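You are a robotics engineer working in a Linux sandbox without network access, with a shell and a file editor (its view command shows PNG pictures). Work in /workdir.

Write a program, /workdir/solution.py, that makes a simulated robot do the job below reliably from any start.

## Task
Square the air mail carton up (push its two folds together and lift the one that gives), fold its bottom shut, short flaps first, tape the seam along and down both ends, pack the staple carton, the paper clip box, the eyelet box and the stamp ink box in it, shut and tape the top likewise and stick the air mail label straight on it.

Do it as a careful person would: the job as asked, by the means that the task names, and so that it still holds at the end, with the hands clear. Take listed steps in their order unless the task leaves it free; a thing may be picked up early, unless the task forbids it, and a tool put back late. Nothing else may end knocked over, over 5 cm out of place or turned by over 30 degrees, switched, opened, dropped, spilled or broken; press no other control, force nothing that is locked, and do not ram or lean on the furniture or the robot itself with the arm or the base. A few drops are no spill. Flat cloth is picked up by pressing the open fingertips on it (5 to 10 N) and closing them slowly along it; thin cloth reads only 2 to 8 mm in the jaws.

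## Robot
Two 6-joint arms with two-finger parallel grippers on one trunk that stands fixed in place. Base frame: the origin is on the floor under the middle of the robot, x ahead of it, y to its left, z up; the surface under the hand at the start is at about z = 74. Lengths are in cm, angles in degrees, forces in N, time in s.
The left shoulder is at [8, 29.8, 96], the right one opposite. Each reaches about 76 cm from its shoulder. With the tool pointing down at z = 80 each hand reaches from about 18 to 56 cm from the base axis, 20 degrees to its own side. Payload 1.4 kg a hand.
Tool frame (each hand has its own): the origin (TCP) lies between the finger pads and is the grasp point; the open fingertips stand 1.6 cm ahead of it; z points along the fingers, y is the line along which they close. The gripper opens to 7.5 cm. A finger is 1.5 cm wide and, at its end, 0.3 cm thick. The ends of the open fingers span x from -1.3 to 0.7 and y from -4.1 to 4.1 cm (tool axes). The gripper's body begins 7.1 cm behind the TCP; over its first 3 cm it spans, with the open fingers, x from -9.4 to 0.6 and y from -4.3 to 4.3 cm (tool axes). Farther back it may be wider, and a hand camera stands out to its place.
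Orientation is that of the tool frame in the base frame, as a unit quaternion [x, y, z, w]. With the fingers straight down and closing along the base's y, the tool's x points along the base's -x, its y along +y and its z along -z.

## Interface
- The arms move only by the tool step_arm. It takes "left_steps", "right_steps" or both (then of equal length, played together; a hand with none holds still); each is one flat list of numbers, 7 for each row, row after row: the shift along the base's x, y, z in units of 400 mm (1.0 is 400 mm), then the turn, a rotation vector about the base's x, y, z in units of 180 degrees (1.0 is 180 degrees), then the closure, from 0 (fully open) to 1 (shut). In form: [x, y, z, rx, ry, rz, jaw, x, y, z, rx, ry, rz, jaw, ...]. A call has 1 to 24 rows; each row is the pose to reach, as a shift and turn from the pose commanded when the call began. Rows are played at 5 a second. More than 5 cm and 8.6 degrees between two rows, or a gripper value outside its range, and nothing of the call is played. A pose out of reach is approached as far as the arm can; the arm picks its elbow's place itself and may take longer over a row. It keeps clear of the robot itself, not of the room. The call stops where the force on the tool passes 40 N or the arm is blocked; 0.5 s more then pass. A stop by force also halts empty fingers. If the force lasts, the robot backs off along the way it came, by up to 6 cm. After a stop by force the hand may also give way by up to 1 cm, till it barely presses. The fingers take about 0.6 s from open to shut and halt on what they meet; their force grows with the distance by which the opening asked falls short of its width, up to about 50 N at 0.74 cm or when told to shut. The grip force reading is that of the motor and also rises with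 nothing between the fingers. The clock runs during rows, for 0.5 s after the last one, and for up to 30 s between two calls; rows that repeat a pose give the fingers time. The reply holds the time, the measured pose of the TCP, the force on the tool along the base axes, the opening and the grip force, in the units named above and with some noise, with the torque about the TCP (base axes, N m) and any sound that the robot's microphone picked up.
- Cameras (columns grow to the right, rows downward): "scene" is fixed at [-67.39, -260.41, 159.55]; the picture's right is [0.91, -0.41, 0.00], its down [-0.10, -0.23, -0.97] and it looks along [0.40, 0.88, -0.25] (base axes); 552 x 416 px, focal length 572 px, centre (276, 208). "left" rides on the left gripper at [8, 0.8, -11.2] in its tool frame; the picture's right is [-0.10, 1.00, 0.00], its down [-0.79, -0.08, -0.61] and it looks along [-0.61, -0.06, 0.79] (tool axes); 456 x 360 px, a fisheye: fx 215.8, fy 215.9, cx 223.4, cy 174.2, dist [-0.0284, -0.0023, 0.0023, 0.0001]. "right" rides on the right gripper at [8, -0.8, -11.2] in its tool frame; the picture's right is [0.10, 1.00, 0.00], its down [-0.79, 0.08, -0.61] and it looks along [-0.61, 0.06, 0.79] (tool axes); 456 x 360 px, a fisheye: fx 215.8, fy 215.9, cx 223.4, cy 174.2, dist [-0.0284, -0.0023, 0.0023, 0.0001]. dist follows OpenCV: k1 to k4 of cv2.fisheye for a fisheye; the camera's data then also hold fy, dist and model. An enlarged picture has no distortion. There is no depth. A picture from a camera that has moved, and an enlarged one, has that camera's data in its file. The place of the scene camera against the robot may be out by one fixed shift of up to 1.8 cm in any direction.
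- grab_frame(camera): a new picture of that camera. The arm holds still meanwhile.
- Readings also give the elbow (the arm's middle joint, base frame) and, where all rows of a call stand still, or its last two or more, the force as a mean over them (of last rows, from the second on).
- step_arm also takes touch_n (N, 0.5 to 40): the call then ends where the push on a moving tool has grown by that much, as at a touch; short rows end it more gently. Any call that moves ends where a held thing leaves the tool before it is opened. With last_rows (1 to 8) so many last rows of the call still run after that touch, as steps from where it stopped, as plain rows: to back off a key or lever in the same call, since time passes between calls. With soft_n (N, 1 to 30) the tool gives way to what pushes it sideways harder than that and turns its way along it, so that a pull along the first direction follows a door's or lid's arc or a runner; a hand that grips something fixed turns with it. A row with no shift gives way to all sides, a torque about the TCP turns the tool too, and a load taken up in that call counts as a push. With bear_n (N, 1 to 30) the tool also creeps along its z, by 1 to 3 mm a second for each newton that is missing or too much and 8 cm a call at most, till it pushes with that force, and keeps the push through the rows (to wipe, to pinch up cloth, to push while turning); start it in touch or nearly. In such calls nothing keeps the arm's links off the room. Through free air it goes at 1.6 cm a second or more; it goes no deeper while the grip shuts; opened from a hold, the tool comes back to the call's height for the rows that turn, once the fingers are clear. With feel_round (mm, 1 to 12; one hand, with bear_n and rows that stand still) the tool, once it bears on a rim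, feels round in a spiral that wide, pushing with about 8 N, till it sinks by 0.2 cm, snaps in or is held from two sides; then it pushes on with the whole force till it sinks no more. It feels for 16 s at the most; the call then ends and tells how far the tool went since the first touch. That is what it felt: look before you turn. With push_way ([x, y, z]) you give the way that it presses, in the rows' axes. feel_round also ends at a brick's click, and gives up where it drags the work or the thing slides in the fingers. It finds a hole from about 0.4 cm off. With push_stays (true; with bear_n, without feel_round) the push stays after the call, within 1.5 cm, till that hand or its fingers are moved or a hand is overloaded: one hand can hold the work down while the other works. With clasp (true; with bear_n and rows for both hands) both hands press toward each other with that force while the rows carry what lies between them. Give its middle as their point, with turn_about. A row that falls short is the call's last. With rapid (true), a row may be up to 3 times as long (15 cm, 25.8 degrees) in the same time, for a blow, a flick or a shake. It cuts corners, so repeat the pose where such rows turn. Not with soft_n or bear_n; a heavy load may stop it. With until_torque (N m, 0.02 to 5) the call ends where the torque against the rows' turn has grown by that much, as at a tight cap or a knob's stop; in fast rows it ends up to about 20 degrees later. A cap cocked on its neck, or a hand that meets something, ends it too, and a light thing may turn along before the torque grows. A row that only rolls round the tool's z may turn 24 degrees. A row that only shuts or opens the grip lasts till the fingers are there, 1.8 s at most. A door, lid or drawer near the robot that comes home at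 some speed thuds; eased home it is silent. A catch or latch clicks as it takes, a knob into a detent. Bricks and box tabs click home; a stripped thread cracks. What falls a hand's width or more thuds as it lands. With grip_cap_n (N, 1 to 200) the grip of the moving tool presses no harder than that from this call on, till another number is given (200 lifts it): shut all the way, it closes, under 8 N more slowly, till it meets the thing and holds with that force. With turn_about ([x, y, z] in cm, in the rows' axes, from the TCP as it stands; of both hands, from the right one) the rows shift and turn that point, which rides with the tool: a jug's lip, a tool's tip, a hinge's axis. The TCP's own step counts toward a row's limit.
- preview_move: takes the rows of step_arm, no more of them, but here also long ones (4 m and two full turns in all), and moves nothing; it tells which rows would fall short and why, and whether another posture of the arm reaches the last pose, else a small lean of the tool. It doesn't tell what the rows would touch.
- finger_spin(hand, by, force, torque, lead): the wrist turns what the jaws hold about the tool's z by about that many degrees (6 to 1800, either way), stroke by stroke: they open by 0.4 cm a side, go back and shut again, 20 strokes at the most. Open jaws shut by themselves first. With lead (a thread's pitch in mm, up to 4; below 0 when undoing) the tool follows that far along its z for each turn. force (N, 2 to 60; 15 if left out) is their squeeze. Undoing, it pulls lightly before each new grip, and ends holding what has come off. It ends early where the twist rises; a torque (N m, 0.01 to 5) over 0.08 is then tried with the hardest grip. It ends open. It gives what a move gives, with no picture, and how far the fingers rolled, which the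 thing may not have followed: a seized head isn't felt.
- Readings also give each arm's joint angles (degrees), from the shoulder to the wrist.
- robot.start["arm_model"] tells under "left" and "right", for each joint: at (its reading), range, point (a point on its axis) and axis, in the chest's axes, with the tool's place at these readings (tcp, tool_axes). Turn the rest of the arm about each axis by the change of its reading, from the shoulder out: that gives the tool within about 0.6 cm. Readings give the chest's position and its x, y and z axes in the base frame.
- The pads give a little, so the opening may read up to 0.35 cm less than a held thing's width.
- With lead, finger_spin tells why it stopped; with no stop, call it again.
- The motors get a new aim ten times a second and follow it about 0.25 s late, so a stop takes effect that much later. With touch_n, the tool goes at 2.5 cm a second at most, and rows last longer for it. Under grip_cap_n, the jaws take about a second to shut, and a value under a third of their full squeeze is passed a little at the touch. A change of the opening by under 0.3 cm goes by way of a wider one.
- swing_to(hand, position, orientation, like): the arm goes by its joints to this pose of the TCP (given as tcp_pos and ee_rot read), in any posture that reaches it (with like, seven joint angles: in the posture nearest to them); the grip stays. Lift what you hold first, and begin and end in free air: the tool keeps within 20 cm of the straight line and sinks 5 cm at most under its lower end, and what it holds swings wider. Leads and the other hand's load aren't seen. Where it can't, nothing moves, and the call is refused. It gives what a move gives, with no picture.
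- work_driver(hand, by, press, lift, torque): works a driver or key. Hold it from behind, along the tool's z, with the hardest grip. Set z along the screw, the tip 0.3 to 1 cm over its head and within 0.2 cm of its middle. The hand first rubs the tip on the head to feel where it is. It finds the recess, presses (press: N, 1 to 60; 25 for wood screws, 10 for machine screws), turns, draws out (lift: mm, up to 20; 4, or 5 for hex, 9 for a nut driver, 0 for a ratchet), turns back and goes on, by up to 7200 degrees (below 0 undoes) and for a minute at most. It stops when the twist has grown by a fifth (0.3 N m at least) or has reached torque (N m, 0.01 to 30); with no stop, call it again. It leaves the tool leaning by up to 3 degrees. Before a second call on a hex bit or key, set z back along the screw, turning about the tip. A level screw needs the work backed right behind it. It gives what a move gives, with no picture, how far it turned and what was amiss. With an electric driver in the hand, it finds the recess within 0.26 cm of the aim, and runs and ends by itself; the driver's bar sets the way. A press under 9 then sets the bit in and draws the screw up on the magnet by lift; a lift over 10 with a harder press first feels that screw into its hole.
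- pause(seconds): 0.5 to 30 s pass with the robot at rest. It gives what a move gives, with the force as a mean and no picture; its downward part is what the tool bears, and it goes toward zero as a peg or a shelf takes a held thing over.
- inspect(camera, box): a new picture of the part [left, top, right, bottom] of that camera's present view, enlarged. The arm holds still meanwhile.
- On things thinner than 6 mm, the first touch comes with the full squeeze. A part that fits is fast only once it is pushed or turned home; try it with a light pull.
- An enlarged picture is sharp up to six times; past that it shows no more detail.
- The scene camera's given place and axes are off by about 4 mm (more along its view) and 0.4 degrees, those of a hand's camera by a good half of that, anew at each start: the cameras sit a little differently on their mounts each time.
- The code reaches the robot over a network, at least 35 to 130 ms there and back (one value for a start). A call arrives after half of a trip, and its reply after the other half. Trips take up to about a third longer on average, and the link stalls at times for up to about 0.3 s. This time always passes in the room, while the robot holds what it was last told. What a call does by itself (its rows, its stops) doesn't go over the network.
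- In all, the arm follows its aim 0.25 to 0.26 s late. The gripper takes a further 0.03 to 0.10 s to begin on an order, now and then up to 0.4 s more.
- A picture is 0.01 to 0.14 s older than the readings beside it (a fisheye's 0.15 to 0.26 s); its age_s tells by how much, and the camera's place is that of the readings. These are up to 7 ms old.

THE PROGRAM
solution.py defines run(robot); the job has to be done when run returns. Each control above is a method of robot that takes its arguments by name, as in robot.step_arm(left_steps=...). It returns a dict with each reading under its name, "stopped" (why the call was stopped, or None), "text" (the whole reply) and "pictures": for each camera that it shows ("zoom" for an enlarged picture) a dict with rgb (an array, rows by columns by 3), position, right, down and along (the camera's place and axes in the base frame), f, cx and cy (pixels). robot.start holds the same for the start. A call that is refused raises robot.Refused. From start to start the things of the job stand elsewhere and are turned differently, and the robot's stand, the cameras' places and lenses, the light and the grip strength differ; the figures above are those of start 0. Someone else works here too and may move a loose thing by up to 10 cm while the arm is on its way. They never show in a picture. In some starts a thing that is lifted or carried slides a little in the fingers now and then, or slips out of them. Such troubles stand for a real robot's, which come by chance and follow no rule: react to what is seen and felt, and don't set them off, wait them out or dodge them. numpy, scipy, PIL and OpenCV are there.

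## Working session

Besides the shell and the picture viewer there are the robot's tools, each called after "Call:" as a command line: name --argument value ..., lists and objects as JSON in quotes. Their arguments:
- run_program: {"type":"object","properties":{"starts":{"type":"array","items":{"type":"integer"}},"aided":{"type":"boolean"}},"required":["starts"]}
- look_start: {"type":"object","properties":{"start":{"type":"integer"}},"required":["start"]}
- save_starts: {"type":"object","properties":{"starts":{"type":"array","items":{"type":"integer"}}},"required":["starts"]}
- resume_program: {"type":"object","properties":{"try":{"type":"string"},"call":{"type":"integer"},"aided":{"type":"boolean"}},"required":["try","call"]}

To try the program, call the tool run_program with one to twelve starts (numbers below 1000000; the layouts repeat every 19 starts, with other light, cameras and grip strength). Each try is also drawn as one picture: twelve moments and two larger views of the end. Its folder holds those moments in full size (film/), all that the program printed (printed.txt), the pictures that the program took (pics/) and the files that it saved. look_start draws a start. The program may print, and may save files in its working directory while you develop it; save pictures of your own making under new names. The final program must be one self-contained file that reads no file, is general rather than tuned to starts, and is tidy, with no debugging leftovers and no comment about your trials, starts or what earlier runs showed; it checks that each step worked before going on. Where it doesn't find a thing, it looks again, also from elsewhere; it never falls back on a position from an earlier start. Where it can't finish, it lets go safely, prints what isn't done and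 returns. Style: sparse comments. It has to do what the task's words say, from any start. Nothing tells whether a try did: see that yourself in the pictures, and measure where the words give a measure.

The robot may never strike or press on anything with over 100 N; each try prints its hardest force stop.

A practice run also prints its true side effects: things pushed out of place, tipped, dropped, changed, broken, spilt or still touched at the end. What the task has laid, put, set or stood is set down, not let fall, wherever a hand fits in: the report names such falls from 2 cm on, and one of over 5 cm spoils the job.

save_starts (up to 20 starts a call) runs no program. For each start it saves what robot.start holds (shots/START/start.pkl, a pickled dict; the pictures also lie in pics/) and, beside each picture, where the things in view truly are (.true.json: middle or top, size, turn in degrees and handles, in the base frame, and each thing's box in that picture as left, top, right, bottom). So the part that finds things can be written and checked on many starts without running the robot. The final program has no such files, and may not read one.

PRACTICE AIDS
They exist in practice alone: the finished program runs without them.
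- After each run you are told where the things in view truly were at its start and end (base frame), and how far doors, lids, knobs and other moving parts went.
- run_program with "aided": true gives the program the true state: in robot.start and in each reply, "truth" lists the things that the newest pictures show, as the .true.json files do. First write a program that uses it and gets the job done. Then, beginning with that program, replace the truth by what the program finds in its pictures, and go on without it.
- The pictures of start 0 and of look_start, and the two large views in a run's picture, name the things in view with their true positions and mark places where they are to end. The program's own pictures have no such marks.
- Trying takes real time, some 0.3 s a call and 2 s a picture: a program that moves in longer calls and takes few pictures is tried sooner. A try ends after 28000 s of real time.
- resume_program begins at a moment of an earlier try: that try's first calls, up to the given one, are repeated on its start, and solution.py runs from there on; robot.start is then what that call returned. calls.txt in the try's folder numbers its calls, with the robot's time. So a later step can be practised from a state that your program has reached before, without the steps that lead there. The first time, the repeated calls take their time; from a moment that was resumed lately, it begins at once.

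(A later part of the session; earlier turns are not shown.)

Call:
run_program --starts '[21,33,35,22,37,23]' --aided true

```text
start 21: the program ran to its end; ended at 212 s after 132 calls; force stops 0; side effects: none; picture: runs/065_start21/film.png
truly, at the start (base frame, cm): air mail carton middle [46.5, 9.7, 74.2], turned -44.0 degrees; staple carton middle [38.7, 27.3, 75.5], turned 158.0 degrees; air mail carton inside top [43.3, 6.5, 81.3], turned -44.0 degrees; paper clip box middle [44.6, 41.4, 75.2], turned 88.0 degrees; eyelet box middle [53.0, 29.4, 75.4], turned -172.0 degrees; stamp ink box middle [67.6, 33.5, 75.7], turned 0.0 degrees; air mail label middle [49.5, -43.1, 81.5], turned -82.0 degrees; air mail carton left bottom flap middle [38.2, 6.2, 74.8], turned to 0.0 degrees (shut 90.0, open 0.0); air mail carton front bottom flap middle [40.4, 3.5, 74.2], turned to 0.0 degrees (shut 90.0, open 0.0); air mail carton left wall middle [43.9, 12.1, 74.8], turned to 2.0 degrees (shut 90.0, open 0.0); air mail carton left top flap middle [49.7, 18.0, 74.8], turned to 0.0 degrees (shut 90.0, open 0.0); air mail carton back bottom flap middle [50.4, -6.3, 75.1], turned to 0.0 degrees (shut 90.0, open 0.0); air mail carton front top flap middle [52.5, 15.8, 74.2], turned to 0.0 degrees (shut 90.0, open 0.0); air mail carton right bottom flap middle [53.2, -8.5, 74.4], turned to -0.0 degrees (shut 90.0, open 0.0); air mail carton back wall middle [56.4, -0.1, 75.1], turned to 178.0 degrees (shut 90.0, open 0.0); blue tape gun middle [53.4, -24.6, 76.9], turned 11.0 degrees
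truly, at the end (base frame, cm): air mail carton middle [35.0, 3.8, 86.1], turned -91.0 degrees; staple carton middle [32.2, 40.7, 75.5], turned -157.0 degrees; paper clip box middle [44.6, 41.4, 75.2], turned 88.0 degrees; eyelet box middle [51.9, 32.6, 75.4], turned -176.0 degrees; stamp ink box middle [38.2, 52.4, 75.7], turned 42.0 degrees; air mail label middle [49.5, -43.1, 81.5], turned -82.0 degrees; air mail carton left bottom flap middle [42.4, 14.6, 94.4], turned to 0.0 degrees (shut 90.0, open 0.0); blue tape gun middle [34.3, -41.3, 76.9], turned 61.0 degrees; air mail carton left wall middle [42.4, 14.6, 86.1], turned to 91.4 degrees (shut 90.0, open 0.0); air mail carton right bottom flap middle [41.9, -6.8, 94.4], turned to 0.0 degrees (shut 90.0, open 0.0); air mail carton front bottom flap middle [35.0, 3.8, 94.8], turned to 0.2 degrees (shut 90.0, open 0.0); air mail carton left top flap middle [42.4, 14.6, 77.9], turned to 0.0 degrees (shut 90.0, open 0.0); air mail carton right wall middle [42.0, -6.8, 86.1], turned to 91.4 degrees (shut 90.0, open 0.0); label feeder middle [52.0, -42.8, 77.7], turned -82.0 degrees; air mail carton back bottom flap middle [49.3, 3.9, 94.8], turned to 0.0 degrees (shut 90.0, open 0.0); air mail carton right top flap middle [41.9, -6.8, 77.9], turned to -0.0 degrees (shut 90.0, open 0.0)
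truly, parts that move: air mail carton left bottom flap turns from 90 (shut) to 0 (open) degrees: 0 at the start, 0 to 0 on the way, 0 at the end; air mail carton front bottom flap turns from 90 (shut) to 0 (open) degrees: 0 at the start, 0 to 0.2 on the way, 0.2 at the end; air mail carton left wall turns from 90 (shut) to 0 (open) degrees: 2 at the start, 2 to 135 on the way, 91.4 at the end; air mail carton left top flap turns from 90 (shut) to 0 (open) degrees: 0 at the start, 0 to 0 on the way, 0 at the end; air mail carton back bottom flap turns from 90 (shut) to 0 (open) degrees: 0 at the start, 0 to 0 on the way, 0 at the end; air mail carton front top flap turns from 90 (shut) to 0 (open) degrees: 0 at the start, 0 to 0.1 on the way, 0.1 at the end; air mail carton right bottom flap turns from 90 (shut) to 0 (open) degrees: -0 at the start, -0 to -0 on the way, 0 at the end; air mail carton back wall turns from 90 (shut) to 0 (open) degrees: 178 at the start, 45 to 178 on the way, 88.6 at the end

start 33: the program ran to its end; ended at 200 s after 125 calls; force stops 0; side effects: none; picture: runs/065_start33/film.png
truly, at the start (base frame, cm): air mail carton middle [40.5, 12.9, 74.2], turned 9.0 degrees; staple carton middle [40.3, 33.8, 75.5], turned 138.0 degrees; air mail carton inside top [41.2, 8.5, 81.3], turned 9.0 degrees; paper clip box middle [47.9, 49.9, 75.2], turned -19.0 degrees; eyelet box middle [57.3, 40.4, 75.4], turned 151.0 degrees; stamp ink box middle [68.6, 34.4, 75.7], turned -130.0 degrees; air mail label middle [69.7, -32.7, 81.5], turned -111.0 degrees; air mail carton left top flap middle [35.7, 20.5, 74.8], turned to 0.0 degrees (shut 90.0, open 0.0); air mail carton left bottom flap middle [38.3, 4.2,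 74.8], turned to 0.0 degrees (shut 90.0, open 0.0); air mail carton front top flap middle [39.1, 21.5, 74.2], turned to 0.0 degrees (shut 90.0, open 0.0); air mail carton front bottom flap middle [41.8, 4.4, 74.2], turned to 0.0 degrees (shut 90.0, open 0.0); air mail carton left wall middle [37.0, 12.4, 74.8], turned to 2.0 degrees (shut 90.0, open 0.0); air mail carton back top flap middle [52.9, 23.6, 75.1], turned to 0.0 degrees (shut 90.0, open 0.0); air mail carton back wall middle [54.3, 15.1, 75.1], turned to 178.0 degrees (shut 90.0, open 0.0); air mail carton back bottom flap middle [55.6, 6.6, 75.1], turned to 0.0 degrees (shut 90.0, open 0.0); blue tape gun middle [47.0, -25.4, 76.9], turned 3.0 degrees
truly, at the end (base frame, cm): air mail carton middle [34.8, 3.7, 86.1], turned -94.0 degrees; staple carton middle [42.3, 40.7, 75.5], turned -163.0 degrees; paper clip box middle [47.9, 49.9, 75.2], turned -19.0 degrees; eyelet box middle [57.3, 40.4, 75.4], turned 151.0 degrees; stamp ink box middle [36.1, 52.5, 75.7], turned -141.0 degrees; air mail label middle [69.7, -32.7, 81.5], turned -111.0 degrees; air mail carton left bottom flap middle [42.7, 14.4, 94.4], turned to 0.0 degrees (shut 90.0, open 0.0); air mail carton left wall middle [42.7, 14.4, 86.1], turned to 93.8 degrees (shut 90.0, open 0.0); blue tape gun middle [36.3, -41.5, 76.9], turned 61.0 degrees; air mail carton right bottom flap middle [41.3, -7.0, 94.4], turned to -0.0 degrees (shut 90.0, open 0.0); air mail carton front bottom flap middle [34.8, 3.7, 94.8], turned to 0.1 degrees (shut 90.0, open 0.0); air mail carton right wall middle [41.3, -7.0, 86.1], turned to 93.8 degrees (shut 90.0, open 0.0); air mail carton left top flap middle [42.7, 14.4, 77.9], turned to 0.3 degrees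 (shut 90.0, open 0.0); air mail carton back bottom flap middle [49.2, 3.7, 94.8], turned to 0.4 degrees (shut 90.0, open 0.0); air mail carton right top flap middle [41.3, -7.0, 77.9], turned to 0.0 degrees (shut 90.0, open 0.0); air mail carton front top flap middle [34.9, 3.7, 77.5], turned to 1.1 degrees (shut 90.0, open 0.0)
truly, parts that move: air mail carton left top flap turns from 90 (shut) to 0 (open) degrees: 0 at the start, 0 to 0.4 on the way, 0.3 at the end; air mail carton left bottom flap turns from 90 (shut) to 0 (open) degrees: 0 at the start, 0 to 0 on the way, 0 at the end; air mail carton front top flap turns from 90 (shut) to 0 (open) degrees: 0 at the start, 0 to 1.1 on the way, 1.1 at the end; air mail carton front bottom flap turns from 90 (shut) to 0 (open) degrees: 0 at the start, 0 to 0.1 on the way, 0.1 at the end; air mail carton left wall turns from 90 (shut) to 0 (open) degrees: 2 at the start, 2 to 135 on the way, 93.8 at the end; air mail carton back top flap turns from 90 (shut) to 0 (open) degrees: 0 at the start, 0 to 0.9 on the way, 0.9 at the end; air mail carton back wall turns from 90 (shut) to 0 (open) degrees: 178 at the start, 45 to 178 on the way, 86.2 at the end; air mail carton back bottom flap turns from 90 (shut) to 0 (open) degrees: 0 at the start, 0 to 0.7 on the way, 0.4 at the end

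start 35: the program ran to its end; ended at 212 s after 137 calls; force stops 0; side effects: none; picture: runs/065_start35/film.png
truly, at the start (base frame, cm): air mail carton middle [38.9, 4.5, 74.2], turned -80.0 degrees; staple carton middle [62.9, 28.4, 75.5], turned 180.0 degrees; air mail carton inside top [34.5, 3.7, 81.3], turned -80.0 degrees; paper clip box middle [49.2, 22.0, 75.2], turned 11.0 degrees; eyelet box middle [55.6, 40.8, 75.4], turned -86.0 degrees; stamp ink box middle [67.7, 17.1, 75.7], turned 90.0 degrees; air mail label middle [68.0, -34.3, 81.5], turned -63.0 degrees; air mail carton back bottom flap middle [33.0, -10.8, 75.1], turned to 0.0 degrees (shut 90.0, open 0.0); air mail carton right bottom flap middle [34.0, -14.2, 74.4], turned to -0.0 degrees (shut 90.0, open 0.0); air mail carton back wall middle [41.5, -9.3, 75.1], turned to 178.0 degrees (shut 90.0, open 0.0); air mail carton front bottom flap middle [30.4, 2.9, 74.2], turned to 0.0 degrees (shut 90.0, open 0.0); air mail carton left bottom flap middle [30.2, 6.5, 74.8], turned to 0.0 degrees (shut 90.0, open 0.0); air mail carton back top flap middle [50.0, -7.7, 75.1], turned to 0.0 degrees (shut 90.0, open 0.0); air mail carton left wall middle [38.3, 8.0, 74.8], turned to 2.0 degrees (shut 90.0, open 0.0); blue tape gun middle [43.6, -27.6, 76.9], turned 5.0 degrees; air mail carton front top flap middle [47.4, 6.1, 74.2], turned to 0.0 degrees (shut 90.0, open 0.0)
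truly, at the end (base frame, cm): air mail carton middle [34.8, 1.9, 86.1], turned -92.0 degrees; staple carton middle [35.8, 44.5, 75.5], turned -154.0 degrees; air mail carton inside top [42.0, 1.7, 90.6], turned -92.0 degrees; paper clip box middle [44.3, 36.8, 75.2], turned 10.0 degrees; eyelet box middle [55.6, 40.8, 75.4], turned -86.0 degrees; stamp ink box middle [30.2, 54.8, 75.7], turned 46.0 degrees; air mail label middle [68.0, -34.3, 81.5], turned -63.0 degrees; air mail carton left bottom flap middle [42.4, 12.6, 94.4], turned to 0.0 degrees (shut 90.0, open 0.0); blue tape gun middle [35.2, -40.6, 76.9], turned 43.0 degrees; air mail carton right bottom flap middle [41.7, -8.8, 94.4], turned to 0.0 degrees (shut 90.0, open 0.0); air mail carton left wall middle [42.4, 12.6, 86.1], turned to 91.8 degrees (shut 90.0, open 0.0); air mail carton right wall middle [41.7, -8.8, 86.1], turned to 91.8 degrees (shut 90.0, open 0.0); air mail carton front bottom flap middle [34.8, 1.9, 94.8], turned to 0.1 degrees (shut 90.0, open 0.0); air mail carton left top flap middle [42.4, 12.6, 77.9], turned to 0.0 degrees (shut 90.0, open 0.0); air mail carton right top flap middle [41.7, -8.8, 77.9], turned to -0.0 degrees (shut 90.0, open 0.0); air mail carton back bottom flap middle [49.2, 1.9, 94.8], turned to 0.0 degrees (shut 90.0, open 0.0)
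truly, parts that move: air mail carton back bottom flap turns from 90 (shut) to 0 (open) degrees: 0 at the start, 0 to 0 on the way, 0 at the end; air mail carton right bottom flap turns from 90 (shut) to 0 (open) degrees: -0 at the start, -0 to -0 on the way, 0 at the end; air mail carton back wall turns from 90 (shut) to 0 (open) degrees: 178 at the start, 45 to 178 on the way, 88.2 at the end; air mail carton front bottom flap turns from 90 (shut) to 0 (open) degrees: 0 at the start, 0 to 0.1 on the way, 0.1 at the end; air mail carton left bottom flap turns from 90 (shut) to 0 (open) degrees: 0 at the start, 0 to 0 on the way, 0 at the end; air mail carton back top flap turns from 90 (shut) to 0 (open) degrees: 0 at the start, 0 to 1 on the way, 1 at the end; air mail carton left wall turns from 90 (shut) to 0 (open) degrees: 2 at the start, 2 to 135 on the way, 91.8 at the end; air mail carton front top flap turns from 90 (shut) to 0 (open) degrees: 0 at the start, 0 to 0.1 on the way, 0.1 at the end

start 22: the program ran to its end; ended at 239 s after 153 calls; force stops 0; side effects: none; picture: runs/065_start22/film.png
truly, at the start (base frame, cm): staple carton middle [55.9, 44.6, 75.5], turned -71.0 degrees; air mail carton inside top [51.3, 5.8, 81.3], turned -138.0 degrees; paper clip box middle [34.8, 41.2, 75.2], turned -31.0 degrees; eyelet box middle [31.6, 26.9, 75.4], turned 94.0 degrees; stamp ink box middle [63.4, 28.2, 75.7], turned -180.0 degrees; air mail label middle [58.5, -50.0, 81.5], turned -90.0 degrees; air mail carton back bottom flap middle [38.1, -0.4, 75.1], turned to 0.0 degrees (shut 90.0, open 0.0); air mail carton right wall middle [41.2, -9.2, 74.4], turned to 2.0 degrees (shut 90.0, open 0.0); air mail carton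 back wall middle [43.8, -6.9, 75.1], turned to 178.0 degrees (shut 90.0, open 0.0); air mail carton right top flap middle [46.7, -15.3, 74.4], turned to -0.0 degrees (shut 90.0, open 0.0); air mail carton back top flap middle [49.6, -13.3, 75.1], turned to 0.0 degrees (shut 90.0, open 0.0); air mail carton front bottom flap middle [48.5, 8.9, 74.2], turned to 0.0 degrees (shut 90.0, open 0.0); air mail carton left bottom flap middle [51.4, 10.9, 74.8], turned to 0.0 degrees (shut 90.0, open 0.0); air mail carton left wall middle [56.9, 4.8, 74.8], turned to 2.0 degrees (shut 90.0, open 0.0); blue tape gun middle [44.9, -36.6, 76.9], turned 10.0 degrees; air mail carton front top flap middle [60.0, -4.0, 74.2], turned to 0.0 degrees (shut 90.0, open 0.0)
truly, at the end (base frame, cm): air mail carton middle [35.1, 3.7, 86.1], turned -95.0 degrees; staple carton middle [43.7, 48.6, 75.5], turned -153.0 degrees; paper clip box middle [34.8, 41.2, 75.2], turned -31.0 degrees; eyelet box middle [49.8, 34.7, 75.4], turned 7.0 degrees; stamp ink box middle [31.7, 50.6, 75.7], turned -136.0 degrees; air mail label middle [58.5, -50.0, 81.5], turned -90.0 degrees; air mail carton left bottom flap middle [43.2, 14.4, 94.4], turned to 0.2 degrees (shut 90.0, open 0.0); air mail carton left wall middle [43.2, 14.5, 86.1], turned to 95.9 degrees (shut 90.0, open 0.0); blue tape gun middle [35.5, -41.0, 76.9], turned 44.0 degrees; air mail carton right bottom flap middle [41.3, -6.8, 94.4], turned to -0.0 degrees (shut 90.0, open 0.0); air mail carton front bottom flap middle [35.1, 3.7, 94.8], turned to 0.1 degrees (shut 90.0, open 0.0); air mail carton right wall middle [41.4, -6.8, 86.1], turned to 95.9 degrees (shut 90.0, open 0.0); air mail carton left top flap middle [43.2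, 14.5, 77.9], turned to 0.0 degrees (shut 90.0, open 0.0); air mail carton back bottom flap middle [49.5, 3.9, 94.8], turned to 0.0 degrees (shut 90.0, open 0.0); air mail carton right top flap middle [41.3, -6.8, 77.9], turned to -0.0 degrees (shut 90.0, open 0.0); air mail carton front top flap middle [35.2, 3.7, 77.5], turned to 1.1 degrees (shut 90.0, open 0.0)
truly, parts that move: air mail carton back bottom flap turns from 90 (shut) to 0 (open) degrees: 0 at the start, 0 to 0 on the way, 0 at the end; air mail carton right wall turns from 90 (shut) to 0 (open) degrees: 2 at the start, 2 to 135 on the way, 95.9 at the end; air mail carton back wall turns from 90 (shut) to 0 (open) degrees: 178 at the start, 45 to 178 on the way, 84.1 at the end; air mail carton right top flap turns from 90 (shut) to 0 (open) degrees: -0 at the start, -0 to -0 on the way, -0 at the end; air mail carton back top flap turns from 90 (shut) to 0 (open) degrees: 0 at the start, 0 to 1.8 on the way, 1.8 at the end; air mail carton front bottom flap turns from 90 (shut) to 0 (open) degrees: 0 at the start, 0 to 0.1 on the way, 0.1 at the end; air mail carton left bottom flap turns from 90 (shut) to 0 (open) degrees: 0 at the start, 0 to 0.3 on the way, 0.2 at the end; air mail carton left wall turns from 90 (shut) to 0 (open) degrees: 2 at the start, 2 to 135 on the way, 95.9 at the end

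start 37: the program ran to its end; ended at 239 s after 146 calls; force stops 0; side effects: none; picture: runs/065_start37/film.png
truly, at the start (base frame, cm): air mail carton middle [35.6, 4.3, 74.2], turned -68.0 degrees; staple carton middle [43.1, 22.0, 75.5], turned 89.0 degrees; air mail carton inside top [31.5, 2.6, 81.3], turned -68.0 degrees; paper clip box middle [59.3, 27.5, 75.2], turned 130.0 degrees; eyelet box middle [54.3, 8.4, 75.4], turned 60.0 degrees; stamp ink box middle [58.7, 41.1, 75.7], turned -176.0 degrees; air mail label middle [49.0, -52.1, 81.5], turned -125.0 degrees; air mail carton back bottom flap middle [32.8, -11.9, 75.1], turned to 0.0 degrees (shut 90.0, open 0.0); air mail carton right bottom flap middle [34.5, -15.0, 74.4], turned to -0.0 degrees (shut 90.0, open 0.0); air mail carton back wall middle [40.8, -8.7, 75.1], turned to 178.0 degrees (shut 90.0, open 0.0); air mail carton right wall middle [42.2, -12.0, 74.4], turned to 2.0 degrees (shut 90.0, open 0.0); air mail carton front bottom flap middle [27.6, 1.1, 74.2], turned to 0.0 degrees (shut 90.0, open 0.0); air mail carton left bottom flap middle [26.7, 4.5, 74.8], turned to 0.0 degrees (shut 90.0, open 0.0); air mail carton back top flap middle [48.8, -5.5, 75.1], turned to 0.0 degrees (shut 90.0, open 0.0); air mail carton left wall middle [34.3, 7.5, 74.8], turned to 2.0 degrees (shut 90.0, open 0.0); air mail carton right top flap middle [49.8, -8.9, 74.4], turned to -0.0 degrees (shut 90.0, open 0.0)
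truly, at the end (base frame, cm): air mail carton middle [34.9, 3.8, 86.1], turned -93.0 degrees; staple carton middle [39.9, 40.8, 75.5], turned 18.0 degrees; paper clip box middle [51.7, 38.7, 75.2], turned -169.0 degrees; eyelet box middle [46.1, 50.8, 75.4], turned 27.0 degrees; stamp ink box middle [33.8, 50.6, 75.7], turned -143.0 degrees; air mail label middle [49.0, -52.1, 81.5], turned -125.0 degrees; air mail carton left bottom flap middle [42.7, 14.6, 94.4], turned to 0.0 degrees (shut 90.0, open 0.0); air mail carton left wall middle [42.6, 14.6, 86.1], turned to 93.4 degrees (shut 90.0, open 0.0); blue tape gun middle [35.3, -40.7, 76.9], turned 44.0 degrees; air mail carton right bottom flap middle [41.5, -6.8, 94.4], turned to 0.0 degrees (shut 90.0, open 0.0); air mail carton front bottom flap middle [34.9, 3.8, 94.8], turned to 0.2 degrees (shut 90.0, open 0.0); air mail carton right wall middle [41.6, -6.8, 86.1], turned to 93.4 degrees (shut 90.0, open 0.0); air mail carton left top flap middle [42.6, 14.6, 77.9], turned to 0.0 degrees (shut 90.0, open 0.0); air mail carton back bottom flap middle [49.3, 3.9, 94.8], turned to 0.0 degrees (shut 90.0, open 0.0); air mail carton right top flap middle [41.5, -6.8, 77.9], turned to -0.0 degrees (shut 90.0, open 0.0); air mail carton front top flap middle [35.0, 3.8, 77.5], turned to 1.1 degrees (shut 90.0, open 0.0)
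truly, parts that move: air mail carton back bottom flap turns from 90 (shut) to 0 (open) degrees: 0 at the start, 0 to 0 on the way, 0 at the end; air mail carton right bottom flap turns from 90 (shut) to 0 (open) degrees: -0 at the start, -0 to -0 on the way, 0 at the end; air mail carton back wall turns from 90 (shut) to 0 (open) degrees: 178 at the start, 45 to 178 on the way, 86.6 at the end; air mail carton right wall turns from 90 (shut) to 0 (open) degrees: 2 at the start, 2 to 135 on the way, 93.4 at the end; air mail carton front bottom flap turns from 90 (shut) to 0 (open) degrees: 0 at the start, 0 to 0.2 on the way, 0.2 at the end; air mail carton left bottom flap turns from 90 (shut) to 0 (open) degrees: 0 at the start, 0 to 0 on the way, 0 at the end; air mail carton back top flap turns from 90 (shut) to 0 (open) degrees: 0 at the start, 0 to 0.4 on the way, 0.4 at the end; air mail carton left wall turns from 90 (shut) to 0 (open) degrees: 2 at the start, 2 to 135 on the way, 93.4 at the end

start 23: the program ran to its end; ended at 167 s after 109 calls; force stops 0; side effects: none; picture: runs/065_start23/film.png
truly, at the start (base frame, cm): staple carton middle [28.8, 49.4, 75.5], turned -51.0 degrees; air mail carton inside top [35.5, 17.0, 81.3], turned -90.0 degrees; paper clip box middle [38.0, 52.9, 75.2], turned 113.0 degrees; eyelet box middle [51.8, 34.5, 75.4], turned 41.0 degrees; stamp ink box middle [52.1, 46.6, 75.7], turned -137.0 degrees; air mail label middle [53.5, -35.0, 81.5], turned -90.0 degrees; air mail carton back bottom flap middle [31.4, 3.0, 75.1], turned to 0.0 degrees (shut 90.0, open 0.0); air mail carton right bottom flap middle [31.8, -0.5, 74.4], turned to -0.0 degrees (shut 90.0, open 0.0); air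 mail carton back wall middle [40.0, 3.0, 75.1], turned to 178.0 degrees (shut 90.0, open 0.0); air mail carton left bottom flap middle [31.8, 20.5, 74.8], turned to 0.0 degrees (shut 90.0, open 0.0); air mail carton right wall middle [40.0, -0.5, 74.4], turned to 2.0 degrees (shut 90.0, open 0.0); air mail carton front bottom flap middle [31.4, 17.0, 74.2], turned to 0.0 degrees (shut 90.0, open 0.0); air mail carton left wall middle [40.0, 20.5, 74.8], turned to 2.0 degrees (shut 90.0, open 0.0); air mail carton back top flap middle [48.6, 3.0, 75.1], turned to 0.0 degrees (shut 90.0, open 0.0); air mail carton front top flap middle [48.6, 17.0, 74.2], turned to 0.0 degrees (shut 90.0, open 0.0); air mail carton left top flap middle [48.2, 20.5, 74.8], turned to 0.0 degrees (shut 90.0, open 0.0)
truly, at the end (base frame, cm): air mail carton middle [34.9, 4.0, 86.1], turned -90.0 degrees; staple carton middle [28.8, 49.4, 75.5], turned -51.0 degrees; air mail carton inside top [42.1, 4.0, 90.6], turned -90.0 degrees; paper clip box middle [38.0, 52.9, 75.2], turned 113.0 degrees; eyelet box middle [51.8, 34.5, 75.4], turned 41.0 degrees; stamp ink box middle [43.4, 42.8, 75.7], turned -161.0 degrees; air mail label middle [53.5, -35.0, 81.5], turned -90.0 degrees; air mail carton left bottom flap middle [42.1, 14.7, 94.4], turned to 0.0 degrees (shut 90.0, open 0.0); blue tape gun middle [35.8, -38.8, 76.9], turned 73.0 degrees; air mail carton left wall middle [42.1, 14.7, 86.1], turned to 90.2 degrees (shut 90.0, open 0.0); air mail carton right bottom flap middle [42.0, -6.7, 94.4], turned to 0.0 degrees (shut 90.0, open 0.0); air mail carton front bottom flap middle [34.9, 4.0, 94.8], turned to 0.1 degrees (shut 90.0, open 0.0); air mail carton left top flap middle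 [42.1, 14.7, 77.9], turned to 0.0 degrees (shut 90.0, open 0.0); air mail carton right wall middle [42.0, -6.7, 86.1], turned to 90.2 degrees (shut 90.0, open 0.0); air mail carton back bottom flap middle [49.2, 4.0, 94.8], turned to 0.0 degrees (shut 90.0, open 0.0); label feeder middle [56.1, -35.0, 77.7], turned -90.0 degrees
truly, parts that move: air mail carton back bottom flap turns from 90 (shut) to 0 (open) degrees: 0 at the start, 0 to 0 on the way, 0 at the end; air mail carton right bottom flap turns from 90 (shut) to 0 (open) degrees: -0 at the start, -0 to -0 on the way, 0 at the end; air mail carton back wall turns from 90 (shut) to 0 (open) degrees: 178 at the start, 45 to 178 on the way, 89.8 at the end; air mail carton left bottom flap turns from 90 (shut) to 0 (open) degrees: 0 at the start, 0 to 0 on the way, 0 at the end; air mail carton right wall turns from 90 (shut) to 0 (open) degrees: 2 at the start, 2 to 135 on the way, 90.2 at the end; air mail carton front bottom flap turns from 90 (shut) to 0 (open) degrees: 0 at the start, 0 to 0.1 on the way, 0.1 at the end; air mail carton left wall turns from 90 (shut) to 0 (open) degrees: 2 at the start, 2 to 135 on the way, 90.2 at the end; air mail carton back top flap turns from 90 (shut) to 0 (open) degrees: 0 at the start, 0 to 0.3 on the way, 0.3 at the end
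```

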